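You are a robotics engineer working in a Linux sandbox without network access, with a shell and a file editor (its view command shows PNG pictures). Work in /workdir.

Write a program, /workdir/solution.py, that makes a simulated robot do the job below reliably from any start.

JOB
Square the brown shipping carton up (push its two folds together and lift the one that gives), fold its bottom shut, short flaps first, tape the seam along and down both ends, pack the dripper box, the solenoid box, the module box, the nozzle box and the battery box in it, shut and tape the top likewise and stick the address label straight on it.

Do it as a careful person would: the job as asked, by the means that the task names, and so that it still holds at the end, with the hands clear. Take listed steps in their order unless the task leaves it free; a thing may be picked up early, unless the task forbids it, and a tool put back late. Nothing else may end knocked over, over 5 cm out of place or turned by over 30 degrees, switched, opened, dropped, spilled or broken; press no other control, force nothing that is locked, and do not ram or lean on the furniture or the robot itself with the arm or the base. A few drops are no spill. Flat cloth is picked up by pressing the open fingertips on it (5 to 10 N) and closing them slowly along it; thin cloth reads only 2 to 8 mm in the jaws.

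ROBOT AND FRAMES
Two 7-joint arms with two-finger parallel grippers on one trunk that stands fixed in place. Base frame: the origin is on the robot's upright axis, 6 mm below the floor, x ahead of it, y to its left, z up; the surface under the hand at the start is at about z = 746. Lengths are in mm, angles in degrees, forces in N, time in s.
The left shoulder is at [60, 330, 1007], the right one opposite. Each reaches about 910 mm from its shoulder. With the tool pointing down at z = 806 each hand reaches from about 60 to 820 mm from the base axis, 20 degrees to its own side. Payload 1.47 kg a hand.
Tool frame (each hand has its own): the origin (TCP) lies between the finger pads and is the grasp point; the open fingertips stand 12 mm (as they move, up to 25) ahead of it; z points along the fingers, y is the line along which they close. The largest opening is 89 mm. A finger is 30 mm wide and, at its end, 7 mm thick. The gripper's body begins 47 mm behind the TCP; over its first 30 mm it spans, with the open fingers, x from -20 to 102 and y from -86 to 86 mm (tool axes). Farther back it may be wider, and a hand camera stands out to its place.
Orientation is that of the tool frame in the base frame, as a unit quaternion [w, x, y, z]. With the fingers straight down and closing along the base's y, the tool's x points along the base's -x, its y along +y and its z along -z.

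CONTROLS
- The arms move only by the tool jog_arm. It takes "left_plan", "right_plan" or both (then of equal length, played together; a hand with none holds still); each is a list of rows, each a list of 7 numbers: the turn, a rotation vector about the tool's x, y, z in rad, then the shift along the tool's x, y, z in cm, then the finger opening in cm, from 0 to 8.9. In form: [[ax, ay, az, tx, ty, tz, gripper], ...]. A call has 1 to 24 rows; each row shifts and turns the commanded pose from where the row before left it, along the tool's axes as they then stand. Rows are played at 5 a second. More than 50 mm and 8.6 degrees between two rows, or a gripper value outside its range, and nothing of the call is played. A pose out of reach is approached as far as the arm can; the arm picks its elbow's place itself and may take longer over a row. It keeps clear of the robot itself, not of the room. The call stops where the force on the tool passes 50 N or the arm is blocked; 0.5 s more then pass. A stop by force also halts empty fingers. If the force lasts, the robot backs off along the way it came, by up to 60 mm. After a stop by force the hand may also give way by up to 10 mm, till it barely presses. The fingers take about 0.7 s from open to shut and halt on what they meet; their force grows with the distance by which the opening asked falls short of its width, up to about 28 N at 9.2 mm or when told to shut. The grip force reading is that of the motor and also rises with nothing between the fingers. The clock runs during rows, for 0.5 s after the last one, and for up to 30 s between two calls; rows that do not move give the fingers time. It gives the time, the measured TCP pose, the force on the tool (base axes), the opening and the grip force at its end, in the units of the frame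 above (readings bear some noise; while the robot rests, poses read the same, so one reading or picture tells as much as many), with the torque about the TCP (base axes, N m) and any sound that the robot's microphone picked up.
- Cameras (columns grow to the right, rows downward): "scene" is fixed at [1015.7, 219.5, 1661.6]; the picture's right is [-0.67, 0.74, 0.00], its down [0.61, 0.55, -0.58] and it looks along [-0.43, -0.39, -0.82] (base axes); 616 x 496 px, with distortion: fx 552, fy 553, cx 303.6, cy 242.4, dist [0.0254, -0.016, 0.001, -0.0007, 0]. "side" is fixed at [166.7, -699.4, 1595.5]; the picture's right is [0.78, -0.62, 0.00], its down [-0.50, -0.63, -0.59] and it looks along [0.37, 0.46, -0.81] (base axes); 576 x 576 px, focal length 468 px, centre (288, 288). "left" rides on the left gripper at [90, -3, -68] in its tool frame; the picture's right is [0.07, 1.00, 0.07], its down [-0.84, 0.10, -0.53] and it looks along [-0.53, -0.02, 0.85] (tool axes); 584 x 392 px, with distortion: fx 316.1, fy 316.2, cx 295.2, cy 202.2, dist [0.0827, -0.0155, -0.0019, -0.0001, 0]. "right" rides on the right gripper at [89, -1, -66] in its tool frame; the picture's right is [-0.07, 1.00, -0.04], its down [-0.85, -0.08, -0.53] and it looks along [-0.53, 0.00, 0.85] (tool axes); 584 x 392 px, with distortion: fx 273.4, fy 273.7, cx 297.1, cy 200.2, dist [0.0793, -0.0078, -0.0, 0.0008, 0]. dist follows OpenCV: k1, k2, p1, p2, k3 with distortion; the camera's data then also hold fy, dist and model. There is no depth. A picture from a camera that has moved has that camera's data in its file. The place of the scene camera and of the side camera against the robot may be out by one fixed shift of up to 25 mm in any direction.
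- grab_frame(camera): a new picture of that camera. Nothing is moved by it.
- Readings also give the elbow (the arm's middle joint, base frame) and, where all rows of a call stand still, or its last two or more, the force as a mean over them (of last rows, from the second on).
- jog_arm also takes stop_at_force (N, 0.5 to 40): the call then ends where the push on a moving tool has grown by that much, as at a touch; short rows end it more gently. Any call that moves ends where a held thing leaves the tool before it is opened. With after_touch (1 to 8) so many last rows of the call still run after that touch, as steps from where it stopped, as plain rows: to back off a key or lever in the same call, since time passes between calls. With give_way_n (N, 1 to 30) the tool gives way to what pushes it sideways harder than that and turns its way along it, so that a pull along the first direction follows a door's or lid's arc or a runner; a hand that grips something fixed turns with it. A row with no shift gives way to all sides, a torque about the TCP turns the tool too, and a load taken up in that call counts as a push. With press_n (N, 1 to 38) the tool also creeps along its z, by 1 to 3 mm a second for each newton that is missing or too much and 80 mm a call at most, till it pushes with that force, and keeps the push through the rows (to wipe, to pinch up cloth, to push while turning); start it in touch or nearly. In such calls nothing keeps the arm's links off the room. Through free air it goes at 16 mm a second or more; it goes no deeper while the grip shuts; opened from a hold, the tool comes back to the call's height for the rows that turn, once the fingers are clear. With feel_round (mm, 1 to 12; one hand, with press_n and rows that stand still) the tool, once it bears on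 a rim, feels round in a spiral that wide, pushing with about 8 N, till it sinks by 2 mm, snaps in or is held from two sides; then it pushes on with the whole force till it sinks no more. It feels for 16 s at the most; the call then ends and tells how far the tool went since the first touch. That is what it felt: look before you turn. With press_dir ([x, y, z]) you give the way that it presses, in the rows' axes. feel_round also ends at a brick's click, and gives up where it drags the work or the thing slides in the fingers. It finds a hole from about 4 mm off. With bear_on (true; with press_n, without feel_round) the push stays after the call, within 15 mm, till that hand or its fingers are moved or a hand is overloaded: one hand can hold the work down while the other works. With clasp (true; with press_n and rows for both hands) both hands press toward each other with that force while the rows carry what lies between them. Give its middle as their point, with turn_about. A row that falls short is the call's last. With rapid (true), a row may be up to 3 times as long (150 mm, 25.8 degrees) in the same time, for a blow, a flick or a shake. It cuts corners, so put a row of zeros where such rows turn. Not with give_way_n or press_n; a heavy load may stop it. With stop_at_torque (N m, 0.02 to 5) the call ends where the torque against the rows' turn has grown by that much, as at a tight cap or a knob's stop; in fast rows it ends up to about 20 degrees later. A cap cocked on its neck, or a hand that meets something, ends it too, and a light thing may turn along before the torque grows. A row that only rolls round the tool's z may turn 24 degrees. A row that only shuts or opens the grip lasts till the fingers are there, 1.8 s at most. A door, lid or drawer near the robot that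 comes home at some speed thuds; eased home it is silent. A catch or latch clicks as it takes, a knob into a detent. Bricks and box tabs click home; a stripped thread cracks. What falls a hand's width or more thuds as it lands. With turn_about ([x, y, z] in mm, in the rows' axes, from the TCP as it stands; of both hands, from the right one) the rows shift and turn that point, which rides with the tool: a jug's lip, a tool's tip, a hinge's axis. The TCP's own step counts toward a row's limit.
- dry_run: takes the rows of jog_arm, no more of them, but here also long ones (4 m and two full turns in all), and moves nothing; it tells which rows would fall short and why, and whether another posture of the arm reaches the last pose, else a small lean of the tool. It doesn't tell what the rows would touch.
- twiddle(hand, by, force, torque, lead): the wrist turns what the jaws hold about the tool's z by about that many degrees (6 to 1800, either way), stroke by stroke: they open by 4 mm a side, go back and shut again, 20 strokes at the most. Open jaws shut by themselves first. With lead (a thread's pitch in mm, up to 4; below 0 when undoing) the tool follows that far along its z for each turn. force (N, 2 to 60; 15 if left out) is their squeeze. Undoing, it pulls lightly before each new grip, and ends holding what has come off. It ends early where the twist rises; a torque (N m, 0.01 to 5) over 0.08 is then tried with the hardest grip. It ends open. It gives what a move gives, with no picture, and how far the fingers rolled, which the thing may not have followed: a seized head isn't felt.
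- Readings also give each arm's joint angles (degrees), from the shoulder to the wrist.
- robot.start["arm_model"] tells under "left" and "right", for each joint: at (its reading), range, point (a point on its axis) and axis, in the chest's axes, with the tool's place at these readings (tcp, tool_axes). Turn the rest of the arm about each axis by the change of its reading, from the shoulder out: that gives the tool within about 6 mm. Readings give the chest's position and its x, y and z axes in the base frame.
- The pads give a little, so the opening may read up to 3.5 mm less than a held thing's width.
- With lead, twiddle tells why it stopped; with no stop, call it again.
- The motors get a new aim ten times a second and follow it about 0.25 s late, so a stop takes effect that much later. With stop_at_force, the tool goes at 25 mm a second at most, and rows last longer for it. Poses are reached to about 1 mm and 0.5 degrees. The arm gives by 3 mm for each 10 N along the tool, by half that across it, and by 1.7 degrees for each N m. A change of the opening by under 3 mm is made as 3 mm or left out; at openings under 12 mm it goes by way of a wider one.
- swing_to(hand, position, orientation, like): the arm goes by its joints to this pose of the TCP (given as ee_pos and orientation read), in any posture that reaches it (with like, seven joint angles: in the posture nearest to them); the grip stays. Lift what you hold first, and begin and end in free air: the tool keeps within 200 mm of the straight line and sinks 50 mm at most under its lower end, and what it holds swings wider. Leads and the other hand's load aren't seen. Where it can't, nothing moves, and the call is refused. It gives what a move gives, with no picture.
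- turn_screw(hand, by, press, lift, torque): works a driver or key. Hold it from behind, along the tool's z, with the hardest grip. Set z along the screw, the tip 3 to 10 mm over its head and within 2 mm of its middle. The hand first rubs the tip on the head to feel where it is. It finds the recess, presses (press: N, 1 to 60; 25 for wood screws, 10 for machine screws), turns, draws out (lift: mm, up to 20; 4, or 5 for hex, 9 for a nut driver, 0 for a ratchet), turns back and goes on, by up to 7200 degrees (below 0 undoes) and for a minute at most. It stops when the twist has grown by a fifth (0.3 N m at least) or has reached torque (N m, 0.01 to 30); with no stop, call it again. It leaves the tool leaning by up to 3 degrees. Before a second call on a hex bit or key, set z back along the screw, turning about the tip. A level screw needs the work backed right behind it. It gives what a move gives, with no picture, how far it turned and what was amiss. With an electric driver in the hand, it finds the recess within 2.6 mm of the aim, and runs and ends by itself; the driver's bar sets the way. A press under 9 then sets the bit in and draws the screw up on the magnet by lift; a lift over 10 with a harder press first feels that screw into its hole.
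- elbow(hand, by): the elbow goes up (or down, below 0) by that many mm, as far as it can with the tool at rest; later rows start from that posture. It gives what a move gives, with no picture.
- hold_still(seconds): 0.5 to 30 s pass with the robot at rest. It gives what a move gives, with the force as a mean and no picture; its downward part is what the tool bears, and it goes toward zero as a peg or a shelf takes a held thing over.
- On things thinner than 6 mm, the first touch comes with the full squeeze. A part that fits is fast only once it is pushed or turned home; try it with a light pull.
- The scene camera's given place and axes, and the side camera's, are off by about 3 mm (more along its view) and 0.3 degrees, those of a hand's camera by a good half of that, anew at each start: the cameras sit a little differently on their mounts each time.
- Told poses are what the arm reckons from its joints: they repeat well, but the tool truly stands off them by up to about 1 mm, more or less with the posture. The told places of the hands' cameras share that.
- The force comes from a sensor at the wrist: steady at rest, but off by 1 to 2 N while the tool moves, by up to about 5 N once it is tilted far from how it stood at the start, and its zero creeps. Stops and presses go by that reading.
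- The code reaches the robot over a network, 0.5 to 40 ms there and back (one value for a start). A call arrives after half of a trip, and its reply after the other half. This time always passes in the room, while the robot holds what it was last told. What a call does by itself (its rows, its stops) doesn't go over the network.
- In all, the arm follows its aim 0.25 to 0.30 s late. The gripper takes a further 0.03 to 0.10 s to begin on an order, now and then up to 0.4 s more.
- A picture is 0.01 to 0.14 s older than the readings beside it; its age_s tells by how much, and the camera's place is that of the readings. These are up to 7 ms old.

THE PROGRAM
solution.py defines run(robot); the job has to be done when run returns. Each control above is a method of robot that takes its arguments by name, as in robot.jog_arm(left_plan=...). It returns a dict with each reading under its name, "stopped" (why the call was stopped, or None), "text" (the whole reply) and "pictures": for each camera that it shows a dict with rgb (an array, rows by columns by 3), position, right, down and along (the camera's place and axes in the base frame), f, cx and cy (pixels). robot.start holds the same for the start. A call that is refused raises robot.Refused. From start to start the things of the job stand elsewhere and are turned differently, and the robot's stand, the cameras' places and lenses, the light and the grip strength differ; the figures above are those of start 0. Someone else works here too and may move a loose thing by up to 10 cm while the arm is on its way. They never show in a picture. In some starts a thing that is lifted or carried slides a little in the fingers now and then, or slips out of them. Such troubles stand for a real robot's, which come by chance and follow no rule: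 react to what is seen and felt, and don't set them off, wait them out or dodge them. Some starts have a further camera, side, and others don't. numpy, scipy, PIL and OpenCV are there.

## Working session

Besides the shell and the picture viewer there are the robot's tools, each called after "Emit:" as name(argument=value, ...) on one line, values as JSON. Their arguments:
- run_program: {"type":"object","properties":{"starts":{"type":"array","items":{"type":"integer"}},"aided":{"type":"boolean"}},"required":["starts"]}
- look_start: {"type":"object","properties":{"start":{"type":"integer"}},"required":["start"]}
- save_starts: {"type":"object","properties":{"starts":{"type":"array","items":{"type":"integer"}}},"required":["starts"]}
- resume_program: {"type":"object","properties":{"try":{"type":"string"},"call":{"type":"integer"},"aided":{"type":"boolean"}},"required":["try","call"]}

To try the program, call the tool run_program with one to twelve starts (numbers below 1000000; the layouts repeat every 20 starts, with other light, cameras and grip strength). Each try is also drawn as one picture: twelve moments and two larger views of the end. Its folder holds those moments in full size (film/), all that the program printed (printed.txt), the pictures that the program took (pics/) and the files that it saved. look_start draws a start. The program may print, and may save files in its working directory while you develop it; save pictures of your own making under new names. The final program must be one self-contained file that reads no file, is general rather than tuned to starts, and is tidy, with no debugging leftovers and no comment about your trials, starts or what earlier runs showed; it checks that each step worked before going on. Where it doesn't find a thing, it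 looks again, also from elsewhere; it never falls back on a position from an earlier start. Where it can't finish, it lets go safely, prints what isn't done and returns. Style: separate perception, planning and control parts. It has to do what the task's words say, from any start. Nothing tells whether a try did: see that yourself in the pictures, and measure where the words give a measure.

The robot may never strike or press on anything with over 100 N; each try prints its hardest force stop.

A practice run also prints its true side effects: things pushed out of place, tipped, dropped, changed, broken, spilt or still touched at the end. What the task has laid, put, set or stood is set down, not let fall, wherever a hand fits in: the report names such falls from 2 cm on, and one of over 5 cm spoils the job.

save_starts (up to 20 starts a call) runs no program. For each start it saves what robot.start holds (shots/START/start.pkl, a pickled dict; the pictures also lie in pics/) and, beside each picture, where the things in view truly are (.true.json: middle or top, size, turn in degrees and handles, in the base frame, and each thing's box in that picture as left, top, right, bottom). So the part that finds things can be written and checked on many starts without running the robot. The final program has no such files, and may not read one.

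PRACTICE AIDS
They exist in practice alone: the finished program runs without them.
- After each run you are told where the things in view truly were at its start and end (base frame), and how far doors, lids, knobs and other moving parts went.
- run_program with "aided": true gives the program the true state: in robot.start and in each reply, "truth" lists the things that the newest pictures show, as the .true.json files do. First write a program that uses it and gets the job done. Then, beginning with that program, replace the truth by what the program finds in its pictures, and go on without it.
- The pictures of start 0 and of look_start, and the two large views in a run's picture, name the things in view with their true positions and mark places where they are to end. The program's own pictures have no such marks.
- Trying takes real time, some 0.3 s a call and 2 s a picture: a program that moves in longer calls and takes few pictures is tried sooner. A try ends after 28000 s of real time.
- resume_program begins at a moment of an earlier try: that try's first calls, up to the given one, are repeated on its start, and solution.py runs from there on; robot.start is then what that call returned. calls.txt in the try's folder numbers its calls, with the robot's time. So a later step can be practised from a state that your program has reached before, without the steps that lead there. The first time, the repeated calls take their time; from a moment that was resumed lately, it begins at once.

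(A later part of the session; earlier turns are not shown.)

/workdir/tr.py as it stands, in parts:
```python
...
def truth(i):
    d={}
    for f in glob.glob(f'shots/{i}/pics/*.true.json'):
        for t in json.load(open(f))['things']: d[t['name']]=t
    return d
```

```bash
cd /workdir && cat parts/00* 2>/dev/null; cat parts/10_geometry.py parts/20_perception.py parts/30_planning.py
```

```text
"""Erect, pack, tape and label a shipping carton with two arms.

The file has five parts: geometry, perception, planning, control and the job itself.
Lengths are in mm, angles in degrees and forces in N, all in the robot's base frame.
"""
import itertools
import math
from collections import namedtuple

import cv2
import numpy as np
from scipy import ndimage, optimize
from scipy.spatial.transform import Rotation

# ======================================================================================
# GEOMETRY
# ======================================================================================

LEFT, RIGHT = "left", "right"
OTHER = {LEFT: RIGHT, RIGHT: LEFT}
X, Y, Z = np.eye(3)
WIDE = 89.0

Pose = namedtuple("Pose", "p R g")
Pose.__doc__ = "Place of the TCP, axes of the tool (columns) and finger opening."


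class Failed(Exception):
    """A step of the job cannot be done or did not work."""


def vec(*values):
    return np.array(values, float)


def norm(v):
    return float(np.linalg.norm(v))


def unit(v):
    return np.asarray(v, float) / norm(v)


def sind(angle):
    return math.sin(math.radians(angle))


def cosd(angle):
    return math.cos(math.radians(angle))


def heading(yaw):
    return vec(cosd(yaw), sind(yaw), 0)


def yaw_of(v):
    return math.degrees(math.atan2(v[1], v[0]))


def wrap(angle, period=360.0):
    return (angle + period / 2) % period - period / 2


def at_height(p, z):
    return vec(p[0], p[1], z)


def rot(axis, angle):
    return Rotation.from_rotvec(unit(axis) * math.radians(angle)).as_matrix()


def frame(z, x):
    """Axes with the given z and with x as near to the given one as can be."""
    z = unit(z)
    x = unit(x - z * np.dot(x, z))
    return np.column_stack([x, np.cross(z, x), z])


def angle_between(Ra, Rb):
    return math.degrees(Rotation.from_matrix(Ra.T @ Rb).magnitude())


def shifted(pose, by):
    return pose._replace(p=pose.p + by)


def opened(pose, opening):
    return pose._replace(g=opening)


def turned(pose, R, about):
    return Pose(about + R @ (pose.p - about), R @ pose.R, pose.g)


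def tip_reach(opening):
    """How far the fingertips stand ahead of the TCP; they swing on 55 mm links."""
    return math.sqrt(55.0 ** 2 - (opening / 2 - 9.5) ** 2) - 29.6


def tip_pose(point, R, opening=0.0, x=0.0, y=0.0):
    """The pose that brings the spot (x, y) of the plane of the fingertips to a point."""
    return Pose(point - R @ vec(x, y, tip_reach(opening)), R, opening)


def touching(point, normal, R, opening=0.0):
    """The pose in which the fingertips touch a plane, their middle right over a point of it."""
    proud = np.abs(normal @ R[:, :2]) @ vec(15, opening / 2 + 7)
    return tip_pose(point + normal * proud, R, opening)


def densify(starts, paths, step, turn):
    """Cut the paths of one or two hands into equally many rows that are short enough."""
    rows = {hand: [] for hand in paths}
    last = dict(starts)
    for i in range(max(map(len, paths.values()))):
        goal = {hand: path[min(i, len(path) - 1)] for hand, path in paths.items()}
        count = max(1, *(math.ceil(max(norm(goal[h].p - last[h].p) / step,
                                       angle_between(last[h].R, goal[h].R) / turn) - 1e-6) for h in paths))
        for hand in paths:
            a, b = last[hand], goal[hand]
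            twist = Rotation.from_matrix(a.R.T @ b.R).as_rotvec()
            for t in np.arange(1, count + 1) / count:
                rows[hand].append(Pose(a.p + (b.p - a.p) * t, a.R @ Rotation.from_rotvec(twist * t).as_matrix(), b.g))
        last = goal
    return rows


class Block(namedtuple("Block", "centre R half")):
    """A cuboid: its middle, its axes (columns) and half of its size along each."""

    def distance(self, points):
        beyond = np.abs((points - self.centre) @ self.R) - self.half
        return np.linalg.norm(np.maximum(beyond, 0), axis=-1) + np.minimum(beyond.max(-1), 0)

    def corners(self):
        return self.centre + np.array(list(itertools.product((-1, 1), repeat=3))) * self.half @ self.R.T


# ======================================================================================
# PERCEPTION
# ======================================================================================

class View:
    """One picture together with the camera that took it."""

    def __init__(self, picture):
        self.rgb = np.asarray(picture["rgb"])
        self.position = vec(*picture["position"])
        self.axes = np.array([picture["right"], picture["down"], picture["along"]], float)
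        self.K = np.array([[picture["f"], 0, picture["cx"]], [0, picture.get("fy", picture["f"]), picture["cy"]], [0, 0, 1.]])
        self.distortion = vec(*picture.get("dist", np.zeros(5)))

    def project(self, points):
        local = (np.asarray(points, float) - self.position) @ self.axes.T
        depth = np.maximum(local[..., 2], 1e-3)
        x, y = local[..., 0] / depth, local[..., 1] / depth
        r2 = np.minimum(x * x + y * y, 2.5)
        k1, k2, p1, p2, k3 = self.distortion
        gain = 1 + r2 * (k1 + r2 * (k2 + r2 * k3))
        x, y = np.clip(x, -9, 9), np.clip(y, -9, 9)
        return np.stack([self.K[0, 0] * (x * gain + 2 * p1 * x * y + p2 * (r2 + 2 * x * x)) + self.K[0, 2],
                         self.K[1, 1] * (y * gain + p1 * (r2 + 2 * y * y) + 2 * p2 * x * y) + self.K[1, 2]], -1)

    def rays(self, pixels):
        flat = cv2.undistortPoints(np.asarray(pixels, float).reshape(-1, 1, 2), self.K, self.distortion).reshape(-1, 2)
        return np.column_stack([flat, np.ones(len(flat))]) @ self.axes

    def on_level(self, pixels, z):
        rays = self.rays(pixels)
        return self.position + rays * ((z - self.position[2]) / rays[:, 2:])

    def sample(self, points, image=None):
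        """The picture, or an image of its size, at a two-dimensional array of points."""
        pixels = self.project(points).astype(np.float32)
        return cv2.remap(self.rgb if image is None else image, pixels[..., 0], pixels[..., 1], cv2.INTER_LINEAR)


# ======================================================================================
# PLANNING
# ======================================================================================

class Arm:
    """Kinematics and bulk of one arm. Every method works on many postures at once."""

    HAND_BALLS = np.array([
        (0, -28, -68, 25), (0, 28, -68, 25), (0, -20, -112, 33), (0, 20, -112, 33), (-42, 0, -101, 22),
        (0, 0, -160, 46), (0, 0, -210, 42), (0, 0, -260, 46), (92, 0, -83, 19), (60, 0, -106, 10)], float)
    ARM_RADII = vec(65, 65, 90, 60, 50, 50, 58)

    def __init__(self, model, chest):
        self.rest = vec(*model["at"])
        self.limits = np.array(model["range"], float)
        self.points = np.array(model["point"], float) + chest
        self.axes = np.array([unit(a) for a in model["axis"]])
        self.tcp = vec(*model["tcp"]) + chest
        self.tool = Rotation.from_matrix(np.array(model["tool_axes"]).T).as_matrix()
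        self.skew = [np.cross(np.eye(3), a) for a in self.axes]
        self.shoulder = self.points[0]
        spread = np.random.default_rng(0).uniform(-1, 1, (72, 7))
        self.seeds = vec(0, 0, 0, 110, 0, 50, 0) + spread * vec(130, 70, 130, 50, 150, 90, 160)

    def forward(self, q):
        """TCP, tool axes, and each joint's point and axis."""
        R = np.broadcast_to(np.eye(3), q.shape[:-1] + (3, 3))
        t = np.zeros(q.shape[:-1] + (3,))
        angles = np.radians(q - self.rest)[..., None, None]
        points, axes = [], []
        for i, K in enumerate(self.skew):
            points.append(R @ self.points[i] + t)
            axes.append(R @ self.axes[i])
            a = angles[..., i, :, :]
            R = R @ (np.eye(3) + np.sin(a) * K + (1 - np.cos(a)) * (K @ K))
            t = points[-1] - R @ self.points[i]
        return R @ self.tcp + t, R @ self.tool, np.stack(points, -2), np.stack(axes, -2)

    def converge(self, q, pose, rounds):
        """Move postures to a pose by the least joint motion, as the robot's own control does."""
        for _ in range(rounds):
            p, R, points, axes = self.forward(q)
            error = np.hstack([(pose.p - p) / 300, Rotation.from_matrix(pose.R @ R.transpose(0, 2, 1)).as_rotvec()])
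            size = np.linalg.norm(error, axis=1)
            if size.max() < 2e-3:
                break
            error *= np.minimum(1, 0.4 / np.maximum(size, 1e-9))[:, None]
            Jt = np.concatenate([np.cross(axes, p[:, None] - points) / 300, axes], 2)
            change = Jt @ np.linalg.solve(Jt.transpose(0, 2, 1) @ Jt + 1e-3 * np.eye(6), error[..., None])
            q = np.clip(q + np.degrees(change[..., 0]), self.limits[:, 0], self.limits[:, 1])
        return q, size < 6e-3

    def postures(self, pose, near):
        """A spread of different postures that reach a pose."""
        q, good = self.converge(np.vstack([near, self.seeds]), pose, 40)
        q = q[good]
        return q[np.sort(np.unique(np.round(q / 12), axis=0, return_index=True)[1])]

    def follow(self, q, rows):
        """The postures along the rows from each starting posture, and whether each got through."""
        trail, good = [], np.ones(len(q), bool)
        for pose in rows:
            q = q.copy()
            if good.any():
                q[good], good[good.copy()] = self.converge(q[good], pose, 5)
            trail.append(q)
        return np.stack(trail, 1), good

    def balls(self, q, opening, load=None):
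        """Centres and radii of balls that cover the arm, the hand and what it carries."""
        p, R, points, axes = self.forward(q)
        shoulder, upper, elbow, wrist = (points[..., i, :] for i in (0, 2, 3, 4))
        along = axes[..., 4, :] * np.sign(np.sum(axes[..., 4, :] * (wrist - elbow), -1, keepdims=True))
        arm = np.stack([(shoulder + upper) / 2, upper * .8 + shoulder * .2, elbow,
                        wrist - 235 * along, wrist - 160 * along, wrist - 85 * along, wrist], -2)
        fingers = [(0, side * (opening / 2 + 4), tip_reach(opening) - back, 13) for side in (-1, 1) for back in (14, 38)]
        knuckles = [(0, side * (40 + opening * .38), -46 - opening * .2, 13) for side in (-1, 1)]
        local = np.vstack([self.HAND_BALLS, knuckles, fingers] + ([] if load is None else [load]))
        hand = p[..., None, :] + local[:, :3] @ np.swapaxes(R, -1, -2)
        return np.concatenate([arm, hand], -2), np.concatenate([self.ARM_RADII, local[:, 3]])

    def self_clearance(self, centres, radii):
        """Gap between the hand and the arm's own column, upper arm and forearm."""
        n = len(self.ARM_RADII)
        gaps = np.linalg.norm(centres[..., n:, None, :] - centres[..., None, :n - 2, :], axis=-1)
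        gaps = (gaps - radii[n:, None] - radii[None, :n - 2]).min((-1, -2))
        offset = centres[..., n - 3:, :] - self.shoulder
        offset[..., 2] = np.maximum(offset[..., 2], 0)
        return np.minimum(gaps, (np.linalg.norm(offset, axis=-1) - radii[n - 3:] - 85).min(-1))


class MotionPlanner:
    """Chooses postures and ways that keep the arms within their ranges and off the room."""

    def __init__(self, start):
        chest = vec(*start["chest position"])
        self.arms = {hand: Arm(start["arm_model"][hand], chest) for hand in OTHER}
        self.obstacles = {"mast": Block(chest, np.eye(3), vec(40, 40, 900))}
        self.loads = {LEFT: None, RIGHT: None}

    def clearance(self, hand, q, opening, other=None, touched=()):
        """The least gap to anything, but for that of the hand to the things it is meant to touch."""
        arm = self.arms[hand]
        centres, radii = arm.balls(q, opening, self.loads[hand])
        gap = arm.self_clearance(centres, radii)
        if other is not None:
            apart = np.linalg.norm(centres[..., :, None, :] - other[0][..., None, :, :], axis=-1)
            gap = np.minimum(gap, (apart - radii[:, None] - other[1]).min((-1, -2)))
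        for name, block in self.obstacles.items():
            count = len(arm.ARM_RADII) if name in touched else None
            gap = np.minimum(gap, (block.distance(centres[..., :count, :]) - radii[:count]).min(-1))
        return gap

    def rate(self, hand, starts, rows, other=None, touched=()):
        """Score the rows as played from each starting posture; above zero means safe."""
        arm = self.arms[hand]
        trail, good = arm.follow(starts, rows)
        score = np.full(len(starts), -1e3)
        if good.any():
            q = trail[good]
            gap = self.clearance(hand, q, rows[-1].g, other, touched).min(1)
            slack = np.minimum(q - arm.limits[:, 0], arm.limits[:, 1] - q).min((1, 2))
            jump = np.abs(np.diff(np.concatenate([starts[good, None], q], 1), axis=1)).max((1, 2))
            bend = q[..., 3].min(1)
            score[good] = np.min([gap, 1.5 * (slack - 4), 2.5 * (24 - jump), bend - 32], 0)
        return score, trail

    def joint_way(self, hand, start, goal, opening, other):
        """Postures that lead from start to goal by straight moves of the joints, or None."""
        arm = self.arms[hand]
        ends = self.clearance(hand, np.array([start, goal]), opening, other)

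        def margin(a, b, gap_a, gap_b):
            t = np.linspace(0, 1, 25)
            q = a[..., None, :] + (b - a)[..., None, :] * t[:, None]
            wanted = np.minimum(20, np.minimum(gap_a - 2 + 60 * t, gap_b - 2 + 60 * (1 - t)))
            return (self.clearance(hand, q, opening, other) - wanted).min(-1)

        if margin(start, goal, *ends) >= 0:
            return [goal]
        random = np.random.default_rng(0)
        for spread in (15, 30, 50, 80):
            via = start + (goal - start) * random.uniform(0, 1, (120, 1)) + random.normal(0, spread, (120, 7))
            via = np.clip(via, arm.limits[:, 0] + 8, arm.limits[:, 1] - 8)
            via = via[(self.clearance(hand, via, opening, other) > 25) & (via[:, 3] > 40)]
            if len(via):
                via = via[(margin(start, via, ends[0], 99) >= 0) & (margin(via, goal, 99, ends[1]) >= 0)]
            if len(via):
                length = np.linalg.norm(via - start, axis=1) + np.linalg.norm(via - goal, axis=1)
                return [via[length.argmin()], goal]
        return None

    def best_postures(self, hand, path, near, other=None, touched=()):
        """Starting postures from which a path can be played, the best first, with their scores."""
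        arm = self.arms[hand]
        starts = arm.postures(path[0], near)
        if not len(starts):
            return starts, np.zeros(0)
        score, trail = self.rate(hand, starts, densify({hand: path[0]}, {hand: path}, 30, 7)[hand], other, touched)
        elbow = arm.forward(trail)[2][..., 3, 2].min(1) - arm.shoulder[2]
        merit = np.minimum(score, 25) + elbow / 25 - np.abs(starts - near)[:, :6].sum(1) / 45
        order = [i for i in np.argsort(-merit) if score[i] > 0]
        return starts[order], score[order]
```

```bash
cd /workdir && cat parts/50_control.py parts_dev/dev.py b m p lib.py mock.py tr.py
```

```text
# ======================================================================================
# CONTROL
# ======================================================================================

class Slipped(Failed):
    """What a hand held has left its fingers."""


class Hands:
    """Moves the two hands by poses in the base frame and keeps their readings."""

    def __init__(self, robot):
        self.robot = robot
        self.reading = robot.start
        self.planner = MotionPlanner(robot.start)
        self.aim = {hand: opened(self.pose(hand), WIDE) for hand in OTHER}

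    def call(self, control, **arguments):
        reply = getattr(self.robot, control)(**arguments)
        if "left_ee_pos" in reply:
            self.reading = reply
        return reply

    def pose(self, hand):
        w, x, y, z = self.reading[hand + "_orientation"]
        return Pose(vec(*self.reading[hand + "_ee_pos"]), Rotation.from_quat([x, y, z, w]).as_matrix(), self.width(hand))

    def width(self, hand):
        return float(self.reading[hand + "_width"])

    def force(self, hand):
        return vec(*self.reading[hand + "_wrist_force"])

    def torque(self, hand):
        return vec(*self.reading[hand + "_torque"])

    def joints(self, hand):
        return vec(*self.reading[hand + "_joint angles"])

    def bulk(self, hand):
        return self.planner.arms[hand].balls(self.joints(hand), self.width(hand), self.planner.loads[hand])

    def look(self, camera):
        return View(self.call("grab_frame", camera=camera)["pictures"][camera])

    def wait(self, seconds):
        self.call("hold_still", seconds=float(seconds))

    def resync(self, hand):
        self.aim[hand] = opened(self.pose(hand), self.aim[hand].g)

    @staticmethod
    def row(start, goal):
        twist = Rotation.from_matrix(start.R.T @ goal.R).as_rotvec()
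        return [*twist.tolist(), *(start.R.T @ (goal.p - start.p) / 10).tolist(), float(goal.g) / 10]

    def move(self, paths, step=40.0, turn=8.0, touch=None):
        """Play paths, given by hand, at `step` mm a row. With `touch`, stop at that force and tell so."""
        paths = {hand: [path] if isinstance(path, Pose) else path for hand, path in paths.items()}
        rows = densify(self.aim, paths, step, turn)
        options = {} if touch is None else {"stop_at_force": float(touch)}
        count = len(next(iter(rows.values())))
        size = math.ceil(count / math.ceil(count / 24))
        for first in range(0, count, size):
            part = {hand: [self.aim[hand]] + rows[hand][first:first + size] for hand in paths}
            plans = {hand + "_plan": list(map(self.row, poses, poses[1:])) for hand, poses in part.items()}
            reply = self.call("jog_arm", **plans, **options)
            self.aim.update({hand: poses[-1] for hand, poses in part.items()})
            trouble = reply["stopped"] or next((key for key in reply if "out of reach" in key), None)
            if trouble:
                for hand in OTHER:
                    self.resync(hand)
                if touch is not None and "as much as was asked" in trouble:
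                    return True
                raise (Slipped if "left the tool" in trouble else Failed)(trouble)
        return False

    def shift(self, hand, by, **options):
        return self.move({hand: shifted(self.aim[hand], by)}, **options)

    def grip(self, hand, opening):
        self.move({hand: [opened(self.aim[hand], opening)] * 2})
        return self.width(hand)

    def settle(self, hand, pose):
        """In free air, take out what the hand stands off a pose."""
        actual = self.pose(hand)
        if norm(actual.p - pose.p) > 1.3 or angle_between(actual.R, pose.R) > 0.6 or self.aim[hand].g != pose.g:
            self.resync(hand)
            self.move({hand: pose})

    def swing(self, hand, way):
        """Go through postures by the joints, in stretches short enough to be foreseen."""
        arm = self.planner.arms[hand]
        for goal in way:
            start = self.joints(hand)
            for count in range(1, 9):
                t = np.linspace(0, 1, 8 * count + 1)
                places = arm.forward(start + (goal - start) * t[:, None])[0]
                chords = np.column_stack([np.interp(t, t[::8], places[::8, i]) for i in range(3)])
                if np.linalg.norm(places - chords, axis=1).max() < 120 and (chords - places)[:, 2].max() < 35:
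                    break
            for k in range(1, count + 1):
                q = start + (goal - start) * k / count
                p, R = arm.forward(q)[:2]
                x, y, z, w = Rotation.from_matrix(R).as_quat().tolist()
                reply = self.call("swing_to", hand=hand, position=p.tolist(), orientation=[w, x, y, z], like=q.tolist())
                self.resync(hand)
                if reply["stopped"]:
                    raise (Slipped if "left the tool" in reply["stopped"] else Failed)(reply["stopped"])

    def approach(self, hand, path, touched=(), mind_other=True):
        """Bring a hand through free air to the start of a path, in a posture that suits all of it."""
        path = [path] if isinstance(path, Pose) else path
        planner, other = self.planner, self.bulk(OTHER[hand])
        at_work = other if mind_other else None
        here, q = self.aim[hand], self.joints(hand)
        work = densify({hand: path[0]}, {hand: path}, 30, 7)[hand]
        for rise in (None, 0, 90):
            top = max(here.p[2], path[0].p[2]) + (rise or 0)
            way = [] if rise is None else [pose._replace(p=at_height(pose.p, top)) for pose in (here, path[0])]
            rows = densify(self.aim, {hand: way + path[:1]}, 30, 7)[hand]
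            score, trail = planner.rate(hand, q[None], rows, other)
            if score[0] > 10 and planner.rate(hand, trail[:, -1], work, at_work, touched)[0][0] > 10:
                self.move({hand: way + path[:1]}, step=45)
                return self.settle(hand, path[0])
        for goal in planner.best_postures(hand, path, q, at_work, touched)[0][:6]:
            way = planner.joint_way(hand, self.joints(hand), goal, self.width(hand), other)
            if way is None:
                continue
            try:
                self.swing(hand, way)
            except self.robot.Refused:
                continue
            return self.settle(hand, path[0])
        raise Failed(f"the {hand} arm finds no clear way to {np.round(path[0].p)}")

    def perform(self, hand, path, touched=(), **options):
        self.approach(hand, path, touched)
        return self.move({hand: path[1:]}, **options)


import pickle, glob, time, os, sys, traceback
np.set_printoptions(precision=1, suppress=True, linewidth=200)
_Hands = Hands
def _short(n): return n.replace('brown shipping carton ', '').replace('brown shipping ', '')
def _enc(o):
    if isinstance(o, tuple) and hasattr(o, '_fields'): return ('__nt', type(o).__name__, [_enc(x) for x in o])
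    if isinstance(o, dict): return {k: _enc(v) for k, v in o.items()}
    if isinstance(o, list): return [_enc(v) for v in o]
    if isinstance(o, tuple): return tuple(_enc(v) for v in o)
    if type(o).__name__ in globals() and hasattr(o, '__dict__') and not isinstance(o, type): return ('__ob', type(o).__name__, _enc(o.__dict__))
    return o
def _dec(o):
    if isinstance(o, tuple) and len(o) == 3 and isinstance(o[0], str) and o[0] == '__nt': return globals()[o[1]](*[_dec(x) for x in o[2]])
    if isinstance(o, tuple) and len(o) == 3 and isinstance(o[0], str) and o[0] == '__ob':
        x = object.__new__(globals()[o[1]]); x.__dict__.update(_dec(o[2])); return x
    if isinstance(o, dict): return {k: _dec(v) for k, v in o.items()}
    if isinstance(o, list): return [_dec(v) for v in o]
    if isinstance(o, tuple): return tuple(_dec(v) for v in o)
    return o
class Hands(_Hands):
    verbose = False
    def __init__(s, robot):
        s.T = {}; s.n = 0; s.S = {}; s.seen = []; s.t0 = time.time(); s.robot = robot; s.reading = robot.start; s.job = None; s.jobstate = None
        s.trace = open('trace.txt', 'w'); s.stf = open('st2.pkl', 'wb')
        if robot.start.get('clock', 1) == 0 and 'arm_model' in robot.start:
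            _Hands.__init__(s, robot); s.start0 = {k: robot.start[k] for k in ('arm_model', 'chest position')}
        else:
            name, n = RESUME; rec = None
            while rec is None:
                f = open(f'/workdir/runs/{name}/st2.pkl', 'rb'); parent = pickle.load(f)
                try:
                    while True:
                        x = pickle.load(f)
                        if x[0] == n: rec = x[1]
                except EOFError: pass
                if rec is None: name = parent[0]
            s.n = n; s.aim, s.T, s.S, s.start0, ob, lo, s.reading, s.jobstate = _dec(rec)
            s.planner = MotionPlanner(s.start0); s.planner.obstacles = ob; s.planner.loads = lo
        pickle.dump(RESUME, s.stf)
        s.note(robot.start)
    def save(s):
        js = None if s.job is None else {k: v for k, v in s.job.__dict__.items() if k not in ('hands', 'planner', 'obstacles', 'views')}
        pickle.dump((s.n, _enc((s.aim, s.T, s.S, s.start0, s.planner.obstacles, s.planner.loads, {k: v for k, v in s.reading.items() if k not in ('pictures', 'truth', 'text', 'arm_model')}, js))), s.stf); s.stf.flush()
    def note(s, r):
        for t in r.get('truth', []): s.T[_short(t['name'])] = t
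        s.seen = [_short(t['name']) for t in r.get('truth', [])]
    def call(s, control, **a):
        s.save()
        try: r = _Hands.call(s, control, **a)
        except s.robot.Refused as e:
            s.n += 1; print(f'#{s.n} REFUSED', control, str(e)[:200]); raise
        s.n += 1; s.note(r)
        if control == 'grab_frame':
            pickle.dump((r['pictures'][a['camera']], _enc({h: s.pose(h) for h in OTHER}), r.get('truth')), open(f"p{s.n:04d}_{a['camera']}.pkl", 'wb'))
            print(f'#{s.n} pic', a['camera'], file=s.trace, flush=True)
        elif 'left_ee_pos' in r:
            extra = {k: v for k, v in r.items() if not (k.startswith(('left_', 'right_', 'chest', 'stopped in')) or 'joints allow' in k or 'so far' in k or k in ('text', 'clock', 'truth', 'pictures', 'arm_model')) and v is not None}
            if 'as much as was asked' in str(extra.get('stopped')): extra['stopped'] = 'touch'
            hs = [h for h in OTHER if h + '_plan' in a or a.get('hand') == h]
            print(f"#{s.n} t{r['clock']:.0f} {control[:5]} {sys._getframe(2).f_code.co_name}", s.state(hs), extra or '', file=s.trace, flush=True)
            if extra and extra != {'stopped': 'touch'} and control != 'hold_still' and not all('mean' in k for k in extra): print(f'#{s.n}', str(extra)[:250])
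            if control == 'swing_to':
                e = np.abs(s.joints(a['hand']) - a['like']).max()
                if e > 4: print(f'#{s.n} swing posture off by {e:.0f}')
        return r
    def state(s, hs):
        return ' '.join(f"| {h[0]} {s.pose(h).p} e{s.pose(h).p - s.aim[h].p} a{angle_between(s.pose(h).R, s.aim[h].R):.0f} F{s.force(h)} w{s.width(h)}" for h in hs)
    def say(s, tag, *hs): print(f'#{s.n} {tag}', s.state(hs))
    def ct(s, tag='', only=''):
        c = s.T.get('carton', {})
        print(f'#{s.n} {tag}  carton', c.get('centre'), c.get('yaw'), c.get('tilt'), ' '.join(f"{''.join(w[0] for w in n.split())}={s.T[n]['now']:.0f}" for n in sorted(s.seen) if 'now' in s.T[n] and (abs(s.T[n]['now']) > 1.5) and n not in ('back wall',)))
    def cframe(s):
        s.look('scene'); s.look('side')
        l, r, f = [vec(*s.T[n]['centre']) for n in ('left wall', 'right wall', 'carton')]
        c = (l + r) / 2; u = unit(r - l); n = unit(c - f - u * ((c - f) @ u)); s.ct()
        return c, u, n
def run(robot):
    b = Hands(robot)
    try: main(b)
    except Exception: print(traceback.format_exc()[-900:])
    b.save(); print(f'#{b.n} end, real {time.time() - b.t0:.0f}s cpu {time.process_time():.0f}s')
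def handgap(b):
    (c,r),(d,s)=b.bulk(LEFT),b.bulk(RIGHT)
    return round((np.linalg.norm(c[:,None]-d,axis=-1)-r[:,None]-s).min())
def why(P,hand,path,touched=(),other=None,top=3):
    arm=P.arms[hand]; st=arm.postures(path[0],np.zeros(7)); rows=densify({hand:path[0]},{hand:path},30,7)[hand]
    if not len(st): print('why: first pose unreachable',path[0].p); return
    sc,tr=P.rate(hand,st,rows,other,touched)
    for i in np.argsort(-sc)[:top]:
        q=tr[i]; c,r=arm.balls(q,rows[-1].g,P.loads[hand]); o={}
        for n,bl in P.obstacles.items():
            k=7 if n in touched else None; g=bl.distance(c[:,:k])-r[:k]
            if g.min()<20: o[n]=(round(g.min()),)+tuple(int(x) for x in np.unravel_index(g.argmin(),g.shape))
        if other is not None: o['other']=round((np.linalg.norm(c[:,:,None]-other[0],axis=-1)-r[:,None]-other[1]).min())
        sl=np.minimum(q-arm.limits[:,0],arm.limits[:,1]-q); err=np.linalg.norm(arm.forward(q)[0]-[x.p for x in rows],axis=1)
        print('why',round(sc[i]),q[0].round(),'self',round(arm.self_clearance(c,r).min()),o,'slack',round(sl.min()),'J',sl.min(0).argmin()+1,'jump',round(np.abs(np.diff(q,axis=0)).max(initial=0)),'bend',round(q[:,3].min()),'lost',int((err>3).argmax()),'/',len(rows))
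_ap=_Hands.approach
def _approach(s,hand,path,touched=(),mind_other=True):
    try: return _ap(s,hand,path,touched,mind_other)
    except Failed as e:
        if 'no clear way' in str(e):
            print('now',s.joints(hand),s.planner.clearance(hand,s.joints(hand),s.width(hand),s.bulk(OTHER[hand])))
            why(s.planner,hand,[path] if isinstance(path,Pose) else path,touched,s.bulk(OTHER[hand]) if mind_other else None)
            why(s.planner,hand,[path] if isinstance(path,Pose) else path[:1],(),s.bulk(OTHER[hand]),1)
        raise
Hands.approach=_approach
#!/bin/bash
# ./b devfile [try call]
( cat parts/*.py; echo "RESUME = ('$2', ${3:-0})"; cat parts_dev/dev.py parts_dev/$1.py ) > solution.py; python3 -m py_compile solution.py
#!/bin/bash
# m [cols] [scale] [glob] : montage of newest run's pics (non-start)
R=${RUN:-$(ls -d runs/* | sort -V | tail -1)}
python3 mont.py v/a.png ${1:-3} ${2:-1} $(ls $R/pics/*.png | grep -v '/000_' | grep -E "${3:-.}" | tail -${4:-99})
#!/bin/bash
R=${RUN:-$(ls -d runs/* | sort -V | tail -1)}
cut -c1-${1:-200} $R/printed.txt
import glob, pickle
exec(''.join(open(f).read() for f in sorted(glob.glob('/workdir/parts/*.py'))))
np.set_printoptions(precision=1, suppress=True, linewidth=200)
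def start(k): return pickle.load(open(f'/workdir/shots/{k}/start.pkl','rb'))
from PIL import Image
def pic(run,n,cam): 
    x=pickle.load(open(glob.glob(f'/workdir/runs/{run:03d}_*/p{n:04d}_{cam}.pkl')[0],'rb')); return View(x[0]),x[1],x[2]
def ortho(v,O,a,b,ra,rb,res=.25,grid=20):
    A=np.arange(*ra,res); B=np.arange(*rb,res)
    im=v.sample(O+A[None,:,None]*a+B[:,None,None]*b).copy()
    if grid:
        o=im.copy()
        for x in range(math.ceil(ra[0]/grid)*grid,int(ra[1]),grid): k=int((x-ra[0])/res); cv2.line(o,(k,0),(k,len(B)),(0,255,255),1); cv2.putText(im,str(x),(k+2,12),0,.4,(255,255,0)); cv2.putText(o,str(x),(k+2,12),0,.4,(255,255,0))
        for x in range(math.ceil(rb[0]/grid)*grid,int(rb[1]),grid): k=int((x-rb[0])/res); cv2.line(o,(0,k),(len(A),k),(0,255,255),1); cv2.putText(im,str(x),(2,k-2),0,.4,(255,255,0)); cv2.putText(o,str(x),(2,k-2),0,.4,(255,255,0))
        im=(im*.7+o*.3).astype(np.uint8)
    return im
def show(ims,cols=3,name='a'):
    h=max(i.shape[0] for i in ims); w=max(i.shape[1] for i in ims); cols=min(cols,len(ims)); rows=-(-len(ims)//cols); W=np.zeros((h*rows,w*cols,3),np.uint8)
    for k,i in enumerate(ims): W[k//cols*h:k//cols*h+i.shape[0],k%cols*w:k%cols*w+i.shape[1]]=i if i.ndim==3 else i[...,None]
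    Image.fromarray(W).save(f'/workdir/v/{name}.png')
"""Kinematic mock of the robot: python3 mock.py [start] -- runs solution.py without physics."""
import sys, os, pickle, runpy, json, glob, numpy as np
os.makedirs('/tmp/mock', exist_ok=True)
G = runpy.run_path('/workdir/solution.py'); G = G['run'].__globals__
Rotation = G['Rotation']
class Refused(Exception): pass
class Robot:
    Refused = Refused
    def __init__(s, k):
        s.s0 = pickle.load(open(f'/workdir/shots/{k}/start.pkl', 'rb')); s.start = dict(s.s0)
        name, n = G['RESUME']; s.t = 0
        if name:
            rec = None
            while rec is None:
                f = open(f'/workdir/runs/{name}/st2.pkl', 'rb'); parent = pickle.load(f)
                try:
                    while True:
                        x = pickle.load(f)
                        if x[0] == n: rec = x[1]
                except EOFError: pass
                name = parent[0]
            s.start = dict(rec[6]); s.t = s.start['clock']
        else:
            s.start['truth'] = [t for f in glob.glob(f'/workdir/shots/{k}/pics/*.true.json') for t in (lambda j: j if isinstance(j, list) else j['things'])(json.load(open(f)))]
        s.arms = G['MotionPlanner'](s.s0).arms
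        s.q = {h: np.array(s.start[h + '_joint angles'], float) for h in s.arms}
        s.g = {h: s.start[h + '_width'] for h in s.arms}
        s.cmd = {}
        for h in s.arms:
            w, x, y, z = s.start[h + '_orientation']; s.cmd[h] = (np.array(s.start[h + '_ee_pos'], float), Rotation.from_quat([x, y, z, w]).as_matrix())
    def reply(s, **k):
        r = dict(clock=s.t, stopped=None)
        for h in s.arms:
            x, y, z, w = Rotation.from_matrix(s.cmd[h][1]).as_quat()
            r.update({h + '_ee_pos': s.cmd[h][0].tolist(), h + '_orientation': [w, x, y, z], h + '_wrist_force': [0, 0, 0], h + '_torque': [0, 0, 0], h + '_width': s.g[h], h + '_grip_force': 0, h + '_joint angles': s.q[h].tolist()})
        r.update(k); return r
    def jog_arm(s, **a):
        out = {}
        for h in s.arms:
            rows = a.get(h + '_plan', []); assert len(rows) <= 24
            for row in rows:
                assert np.linalg.norm(row[:3]) < .1501 and np.linalg.norm(row[3:6]) < 5.001 and 0 <= row[6] <= 8.9, row
                p, R = s.cmd[h]; s.cmd[h] = (p + R @ row[3:6] * 10, R @ Rotation.from_rotvec(row[:3]).as_matrix()); s.g[h] = row[6] * 10
                q, ok = s.arms[h].converge(s.q[h][None], G['Pose'](*s.cmd[h], 0), 8); s.q[h] = q[0]
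                if not ok[0]: out = {h + ' hand out of reach': 1}; break
        s.t += .5 + .2 * max(len(a.get(h + '_plan', [])) for h in s.arms)
        return s.reply(**out)
    def swing_to(s, hand, position, orientation, like):
        w, x, y, z = orientation; s.cmd[hand] = (np.array(position), Rotation.from_quat([x, y, z, w]).as_matrix()); s.q[hand] = np.array(like); s.t += 3
        return s.reply()
    def hold_still(s, seconds): s.t += seconds; return s.reply()
    def grab_frame(s, camera): return {'pictures': {camera: s.s0['pictures'][camera]}}
r = Robot(int(sys.argv[1]) if len(sys.argv) > 1 else 36)
os.chdir('/tmp/mock'); G['run'](r)
import json,glob
def truth(i):
    d={}
    for f in glob.glob(f'shots/{i}/pics/*.true.json'):
        for t in json.load(open(f))['things']: d[t['name']]=t
    return d
```

```bash
cd /workdir && for i in 1 2 3 4 5 6; do echo "#### x$i"; cat parts_dev/x$i.py; done; python3 -c "
from tr import truth
for k,v in truth(12).items(): print(k,{a:b for a,b in v.items() if a not in ('name',)})
"
```

```text
#### x1
def clasp_pose(c,u,s,az,gap,G=60,tilt=45,flip=1):
    up=rot(-u,az)@Z
    R=frame(-s*u*cosd(tilt)-up*sind(tilt),up*flip)
    return tip_pose(c+s*u*(113+gap),R,G,x=15*flip)
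def tip(b,c,u,c1,u1,lift,a0,a1,sq=7,flip=-1):
    def path(s):
        P=lambda c,u,az,gap:clasp_pose(c,u,s,az,gap,flip=flip)
        return [P(c+Z*40,u,a0,60),P(c,u,a0,25),P(c,u,a0,-sq)]+[P(at_height(c+(c1-c)*t,lift),unit(u+(u1-u)*t),a0+(a1-a0)*t,-sq) for t in np.linspace(0,1,16)]+[P(c1+Z*6,u1,a1,-sq),P(c1-Z*8,u1,a1,-sq),P(c1,u1,a1,50)]
    W={LEFT:path(-1),RIGHT:path(1)}
    ob=b.planner.obstacles.pop('carton',None)
    for h in W: b.approach(h,W[h],mind_other=False); print(b.joints(h))
    cut=lambda i,j:{h:W[h][i:j] for h in W}
    b.move(cut(1,2)); b.move(cut(2,3),step=6); b.say('clasp',LEFT,RIGHT); b.ct()
    b.move(cut(3,-2),step=15); b.say('turned',LEFT,RIGHT); b.ct()
    b.move(cut(-2,-1),step=3,touch=2); b.say('down',LEFT,RIGHT); b.look('side'); b.ct()
    b.move({LEFT:shifted(b.aim[LEFT],-u1*50),RIGHT:shifted(b.aim[RIGHT],u1*50)},step=10)
def main(b):
    c = b.T['carton']; u = heading(c['yaw']); v = np.cross(Z, u); zt = c['foot_top_z'][0]; b.S['zt']=zt
    O = at_height(c['centre'], zt); R0 = frame(-Z, v); T=dict(b.T); h=26.5
    ob=b.planner.obstacles; Rt=rot(Z,22)
    ob['bench']=Block(vec(0,0,zt-500),np.eye(3),vec(2000,2000,500))
    ob['wall']=Block(vec(78,600,1000)+Rt[:,1]*500,Rt,vec(2000,500,2000))
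    ob['leaflet']=Block(vec(880,70,zt)+Rt[:,0]*150,Rt,vec(150,250,330))
    ob['feeder']=Block(vec(640,393,zt),rot(Z,-47),vec(62,75,78))
    ob['gun']=Block(vec(663,-306,zt),rot(Z,82),vec(155,65,58))
    for n,to in (('battery box',vec(450,470,0)),('nozzle box',vec(430,390,0))):
        for k in range(3):
            b.look('side'); b.look('left'); t=b.T[n]; p=at_height(t['centre'],zt+26); R=frame(-Z,heading(t['yaw'])); to[2]=p[2]+1
            b.perform(LEFT,[Pose(p+Z*80,R,75),Pose(p,R,75)]); b.grip(LEFT,0); print('grip',b.width(LEFT),b.reading['left_grip_force'])
            R1=frame(-Z,X)
            try:
                b.shift(LEFT,Z*10,step=5); print('grip',b.width(LEFT),b.reading['left_grip_force'],b.force(LEFT)); b.look('left'); print(b.T[n])
                b.move({LEFT:[Pose(p+Z*80,R,0),Pose(to+Z*80,R1,0),Pose(to,R1,0)]},step=25); b.grip(LEFT,75); b.shift(LEFT,Z*80); break
            except Slipped: b.grip(LEFT,75)
    def lp(t,pre=0):
        R=rot(v,-t)@R0
        return tip_pose(O-u*(112-pre)+Z*(2+14*sind(t)),R,0,y=7*np.sign(R[:,1]@u))
    def rq(a,r,t,pre=0,dz=0):
        R=rot(v,t)@R0
        return tip_pose(O+u*(110+r*cosd(a)-pre)+Z*(2+r*sind(a)+dz),R,0,y=-7*np.sign(R[:,1]@u))
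    pre=[(2,-8),(2,15),(5,15),(8,14),(12,10),(16,7),(20,4),(30,2)]
    Lp=[shifted(lp(0,-8),Z*60)]+[lp(0,p) for a,p in pre]
    Rp=[shifted(rq(2,180,0,-8,-6),Z*60)]+[rq(a,180,0,p,-6) for a,p in pre]
    L2=[lp(t) for t in (15,30,45)]
    R2=[rq(a,180,0,0,-6) for a in range(35,81,5)]+[rq(80,174,t) for t in (15,30,45)]+[rq(85,168,45),rq(90,162,45),rq(95,160,45),rq(100,158,45),rq(105,155,45)]
    path=lambda a:rq(a,150-(a-108)*.3,min(55,150-a))
    R3=[path(a) for a in range(110,141,5)]; R4=[path(a) for a in range(140,69,-5)]
    b.approach(LEFT,Lp+L2); b.approach(RIGHT,Rp+R2+R3+R4,mind_other=False); b.look('side')
    b.move({LEFT:Lp[1],RIGHT:Rp[1]}); b.move({LEFT:Lp[2],RIGHT:Rp[2]},step=4); b.say('pre',LEFT,RIGHT)
    b.move({LEFT:Lp[3:],RIGHT:Rp[3:]},step=5); b.ct()
    b.move({LEFT:L2}); b.move({RIGHT:R2},step=10); b.ct()
    b.move({LEFT:shifted(b.aim[LEFT],-u*10),RIGHT:rq(108,150,42)},step=4)
    b.shift(LEFT,-u*100+Z*60); b.shift(LEFT,-u*30+Z*150)
    b.move({RIGHT:R3},step=10); b.ct(); b.wait(14); b.move({RIGHT:R4},step=12)
    c,u,n=b.cframe()
    tip(b,c,u,vec(540,-40,zt+137),-Y,zt+175,-30,60)
    c,u,n=b.cframe(); print(c,u,n)
#### x2
def main(b):
    c,u,n=vec(539,-42,873),-Y,X
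    def sp(s,a,r=60,off=0,t=15):
        H=c+s*u*112+Z*42; d=Z*cosd(a)-s*u*sind(a); m=s*u*cosd(a)+Z*sind(a)
        return touching(H+d*r+m*(2+off),m,frame(-Z*cosd(t)-s*u*sind(t),s*u))
    S={LEFT:-1,RIGHT:1}
    def go(a0,a1,**k): b.move({h:[sp(s,a) for a in np.linspace(a0,a1,2+int(abs(a1-a0)/10))] for h,s in S.items()},**k); b.look('side'); b.ct(f'at {a1} {b.force(LEFT)} {b.force(RIGHT)}')
    go(130,155,touch=4); go(140,60)
    for i in range(4):
        go(60,139); b.wait(15); go(139,70)
#### x3
def main(b):
    c,u=vec(534.5,-38.5,873),heading(-90.8); n=np.cross(Z,u)
    b.planner.obstacles['carton']=Block(c,np.eye(3),vec(95,115,137))
    def lp(s,a,r=None,off=0):
        w=s*n; r=r or 72-a*.15
        H=c+w*92+Z*46; d=Z*cosd(a)-w*sind(a); m=w*cosd(a)+Z*sind(a)
        return touching(H+d*r+m*(2+off),m,frame(-Z-s*u*.45+n*(.3-.2*s),-Y))
    S={LEFT:-1,RIGHT:1}
    for h,s in S.items(): b.shift(h,s*u*100+Z*130)
    for h,s in S.items():
        b.approach(h,[lp(s,0,115,15),lp(s,0,72,10)]+[lp(s,a) for a in range(0,91,10)],['carton'],mind_other=False); print(b.joints(h),handgap(b))
    b.move({h:lp(s,0,72,10) for h,s in S.items()})
    def go(a0,a1):
        t=b.move({h:[lp(s,a) for a in np.linspace(a0,a1,2+int(abs(a1-a0)/10))] for h,s in S.items()},touch=10); b.look('side'); b.ct(f'at {a1} {t} {b.force(LEFT)} {b.force(RIGHT)}'); return t
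    for a in range(0,40,5):
        if go(a,a+5): b.look('left'); b.look('right'); return
    go(40,94); b.look('left'); go(94,20); go(20,94); b.wait(10); go(94,30); go(30,94)
#### x4
def gp(roller,d,e,lean=30):
    a=-d*cosd(e)-Z*sind(e); bb=-Z*cosd(e)+d*sind(e); z=np.cross(a,bb)
    return Pose(roller-198*a-37*bb-3*z,frame(z*cosd(lean)+a*sind(lean),a),0)
def main(b):
    c,u=vec(533.5,-39.5,873),heading(-91.4); n=np.cross(Z,u); zt=736; top=at_height(c,921)
    ob=b.planner.obstacles
    ob['carton']=Block(c,np.eye(3),vec(95,115,50))
    b.move({LEFT:shifted(b.aim[LEFT],-u*40),RIGHT:shifted(b.aim[RIGHT],u*40)},step=10); b.say('slid',LEFT,RIGHT)
    def hold(x,g,ln,lu,dz=-3):
        R=frame(-Z+u*lu+n*ln,u); sy=-np.sign(R[:,1]@n)
        return tip_pose(top-u*x-n*34+Z*dz,R,g,x=-15,y=sy*(g/2+7))
    b.move({LEFT:[hold(52,g,.5,.45) for g in (15,30,45,56)]+[hold(52,56,l,.45) for l in (.3,.15,0)]},step=10); b.say('hold',LEFT,RIGHT); b.look('side'); b.ct()
    b.move({LEFT:[hold(70,56,0,.8),hold(90,56,0,1.2)]},step=10); b.shift(RIGHT,Z*60+u*30); b.say('hold',LEFT); b.look('side'); b.ct()
    t=b.T['red tape gun']; print(t); a=heading(t['yaw']); bb=np.cross(a,Z)
    P=Pose(at_height(vec(*t['centre'])-55*a+15*bb,zt+32),frame(-Z*cosd(30)+a*sind(30),a),50)
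    b.approach(RIGHT,[shifted(P,Z*90),P],['gun','bench']); b.look('right'); b.move({RIGHT:P},step=20,touch=10); b.grip(RIGHT,0); b.say('grip',RIGHT); print(b.torque(RIGHT)*1000)
    b.look('right')
    b.shift(RIGHT,Z*15,step=3); b.shift(RIGHT,Z*100,step=20); b.say('lift',RIGHT); print(b.torque(RIGHT)*1000); b.look('right'); print(b.T['red tape gun'])
    del ob['gun']
    L=[(38,-9,62),(100,30,32),(138,45,32),(-100,15,22),(-135,15,22)]
    b.planner.loads[RIGHT]=np.array([[*(P.R.T@((x+55)*a+(y-15)*bb-3*Z)),r] for x,y,r in L])
    W=[(-175,-45,85),(-126,-45,85),(-126,12,85),(60,12,85),(126,12,45),(126,-50,40),(140,-50,75)]
    b.approach(RIGHT,[gp(top-u*x+Z*z,-u,e) for x,z,e in W],['carton'],mind_other=False); b.say('ready',RIGHT); print(b.joints(RIGHT))
    for k in ('right','side','scene','left'): b.look(k)
    print(b.T['red tape gun'])
#### x5
def gp(roller,d,e,lean=46):
    a=-d*cosd(e)-Z*sind(e); bb=-Z*cosd(e)+d*sind(e); z=np.cross(a,bb)
    return Pose(roller-201.5*a-35.5*bb+2*z,frame(z*cosd(lean)+a*sind(lean),a),0)
def main(b):
    c,u=vec(535,-38.5,873),heading(-91.2); n=np.cross(Z,u); zt=736; top=at_height(c,921); d=-u
    G=lambda x,z,e: gp(top+d*x+Z*z,d,e)
    loc=G(0,0,85); loc=loc.R.T@(top-loc.p)
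    def rep(tag):
        P=b.pose(RIGHT); r=P.p+P.R@loc-top; f=b.force(RIGHT)-f0
        print(f'#{b.n}',tag,'roller',vec(r@d,r@n,r[2]),'F',vec(f@d,f@n,f[2]),'w',P.g,'L',b.force(LEFT))
    b.shift(LEFT,-Z*4,step=2)
    b.move({RIGHT:G(-150,-45,85)}); b.settle(RIGHT,G(-150,-45,85)); f0=b.force(RIGHT); rep('ready'); b.look('side'); print(b.T['red tape gun'])
    b.move({RIGHT:G(-115,-45,85)},touch=3,step=3); rep('touch'); b.look('side')
    P=b.pose(RIGHT); x0=(P.p+P.R@loc-top)@d+6
    for x,z in ((x0,-45),(x0,-30),(x0,-15),(x0,-2),(x0+4,4),(x0+12,7),(-80,7),(-40,7),(0,7)):
        b.move({RIGHT:G(x,z,85)},step=5); rep('')
        if z==-15 or x in(-80,0): b.look('side'); b.ct()
    b.look('left'); print(b.T['red tape gun'])
#### x6
def gp(roller,d,e,lean=46):
    a=-d*cosd(e)-Z*sind(e); bb=-Z*cosd(e)+d*sind(e); z=np.cross(a,bb)
    return Pose(roller-201.5*a-35.5*bb+2*z,frame(z*cosd(lean)+a*sind(lean),a),0)
def main(b):
    c,u=vec(536,-33.5,873),heading(-91.2); n=np.cross(Z,u); zt=736; top=at_height(c,921); d=-u
    G=lambda x,z,e: gp(top+d*x+Z*z,d,e)
    loc=G(0,0,85); loc=loc.R.T@(top-loc.p)
    def rep(tag):
        P=b.pose(RIGHT); r=P.p+P.R@loc-top; f=b.force(RIGHT)-f0
        print(f'#{b.n}',tag,'roller',vec(r@d,r@n,r[2]),'F',vec(f@d,f@n,f[2]),'w',P.g,'L',b.force(LEFT))
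    f0=vec(0,.9,-4.6)
    c,u=vec(530,-165.5,873),heading(-91.7); n=np.cross(Z,u); top=at_height(c,921); d=-u
    del b.planner.obstacles['carton']; b.aim[RIGHT]=G(110,8,42)
    W=[G(118,8,42),G(127,2,42),G(133,-8,42),G(133,-18,42),G(125,-20,42),G(122,-40,42),G(119,-58,42),G(130,-60,42),G(130,-70,42),G(130,-80,42),G(130,-90,42),G(140,-90,42),G(150,-80,42),G(150,-60,42),G(150,-40,42),G(150,-20,42),G(160,0,42),G(170,20,42)]
    for i,w in enumerate(W):
        b.move({RIGHT:w},step=4,turn=3,touch=8); rep(i)
        if i in (3,4,6): b.look('side'); b.ct()
    b.move({RIGHT:[G(170,60,85),G(-200,60,85)]}); b.look('side'); b.ct()
    b.approach(LEFT,Pose(top+d*160-Z*20,frame(u-Z*.4,Z),89)); b.look('left')
brown shipping carton {'centre': [445.0, -199.0, 737.0], 'size': [220.0, 91.0, 4.0], 'yaw': -81.0, 'tilt': 0, 'foot_top_z': [735.0, 738.0], 'box': [121, 107, 160, 175]}
dripper box {'centre': [500.0, 181.0, 755.0], 'size': [82.0, 51.0, 41.0], 'yaw': 100.0, 'tilt': 0, 'foot_top_z': [735.0, 776.0], 'box': [314, 149, 383, 207]}
brown shipping carton inside {'top': [405.0, -205.0, 828.0], 'size': [208.0, 168.0], 'yaw': -81.0}
solenoid box {'centre': [315.0, 210.0, 757.0], 'size': [77.0, 45.0, 45.0], 'yaw': -20.0, 'tilt': 0, 'foot_top_z': [735.0, 780.0], 'box': [343, -7, 421, 73]}
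module box {'centre': [606.0, 209.0, 752.0], 'size': [72.0, 46.0, 35.0], 'yaw': 7.0, 'tilt': 0, 'foot_top_z': [735.0, 770.0], 'box': [346, 207, 384, 261]}
nozzle box {'centre': [377.0, -42.0, 750.0], 'size': [67.0, 43.0, 31.0], 'yaw': 116.0, 'tilt': 0, 'foot_top_z': [735.0, 766.0], 'box': [125, 69, 203, 136]}
battery box {'centre': [399.0, 105.0, 746.0], 'size': [62.0, 55.0, 23.0], 'yaw': -27.0, 'tilt': 0, 'foot_top_z': [735.0, 757.0], 'box': [260, 76, 320, 143]}
address label {'centre': [610.0, 92.0, 810.0], 'size': [91.0, 114.0, 0.0], 'yaw': -88.0, 'tilt': 0, 'foot_top_z': [809.0, 811.0], 'box': [256, 233, 328, 301]}
brown shipping carton left wall {'centre': [442.0, -179.0, 744.0], 'moves': 'turns', 'axis': [-0.99, -0.15, 0.0], 'pivot': [455.0, -268.0, 745.0], 'now': 2.0, 'shut_open': [90.0, 0.0], 'box': [-17, 108, 157, 204]}
brown shipping carton left bottom flap {'centre': [355.0, -192.0, 744.0], 'handles': [[323.0, -227.0, 745.0]], 'moves': 'turns', 'axis': [0.15, -0.99, 0.03], 'pivot': [400.0, -186.0, 744.0], 'now': 0.0, 'shut_open': [90.0, 0.0], 'box': [-21, 22, 123, 146]}
brown shipping carton front bottom flap {'centre': [354.0, -213.0, 737.0], 'handles': [[312.0, -183.0, 737.0]], 'moves': 'turns', 'axis': [-0.15, 0.99, 0.0], 'pivot': [399.0, -206.0, 737.0], 'now': 0.0, 'shut_open': [90.0, 0.0], 'box': [-21, 18, 122, 109]}
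brown shipping carton left top flap {'centre': [528.0, -166.0, 744.0], 'handles': [[565.0, -161.0, 744.0]], 'moves': 'turns', 'axis': [-0.15, 0.99, -0.03], 'pivot': [483.0, -173.0, 744.0], 'now': 0.0, 'shut_open': [90.0, 0.0], 'box': [24, 172, 182, 254]}
brown shipping carton front top flap {'centre': [535.0, -185.0, 737.0], 'handles': [[572.0, -180.0, 737.0]], 'moves': 'turns', 'axis': [0.15, -0.99, 0.0], 'pivot': [490.0, -192.0, 737.0], 'now': 0.0, 'shut_open': [90.0, 0.0], 'box': [24, 174, 184, 253]}
brown shipping carton back wall {'centre': [472.0, -377.0, 747.0], 'moves': 'turns', 'axis': [-0.99, -0.15, 0.0], 'pivot': [488.0, -486.0, 745.0], 'now': 178.0, 'shut_open': [90.0, 0.0], 'box': [-15, 162, 27, 215]}
brown shipping carton back bottom flap {'centre': [381.0, -391.0, 747.0], 'handles': [[350.0, -432.0, 747.0]], 'moves': 'turns', 'axis': [0.15, -0.99, 0.0], 'pivot': [426.0, -384.0, 747.0], 'now': 0.0, 'shut_open': [90.0, 0.0]}
brown shipping carton back top flap {'centre': [562.0, -363.0, 747.0], 'handles': [[599.0, -358.0, 747.0]], 'moves': 'turns', 'axis': [-0.15, 0.99, 0.0], 'pivot': [517.0, -370.0, 747.0], 'now': 0.0, 'shut_open': [90.0, 0.0], 'box': [-16, 207, 66, 274]}
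```

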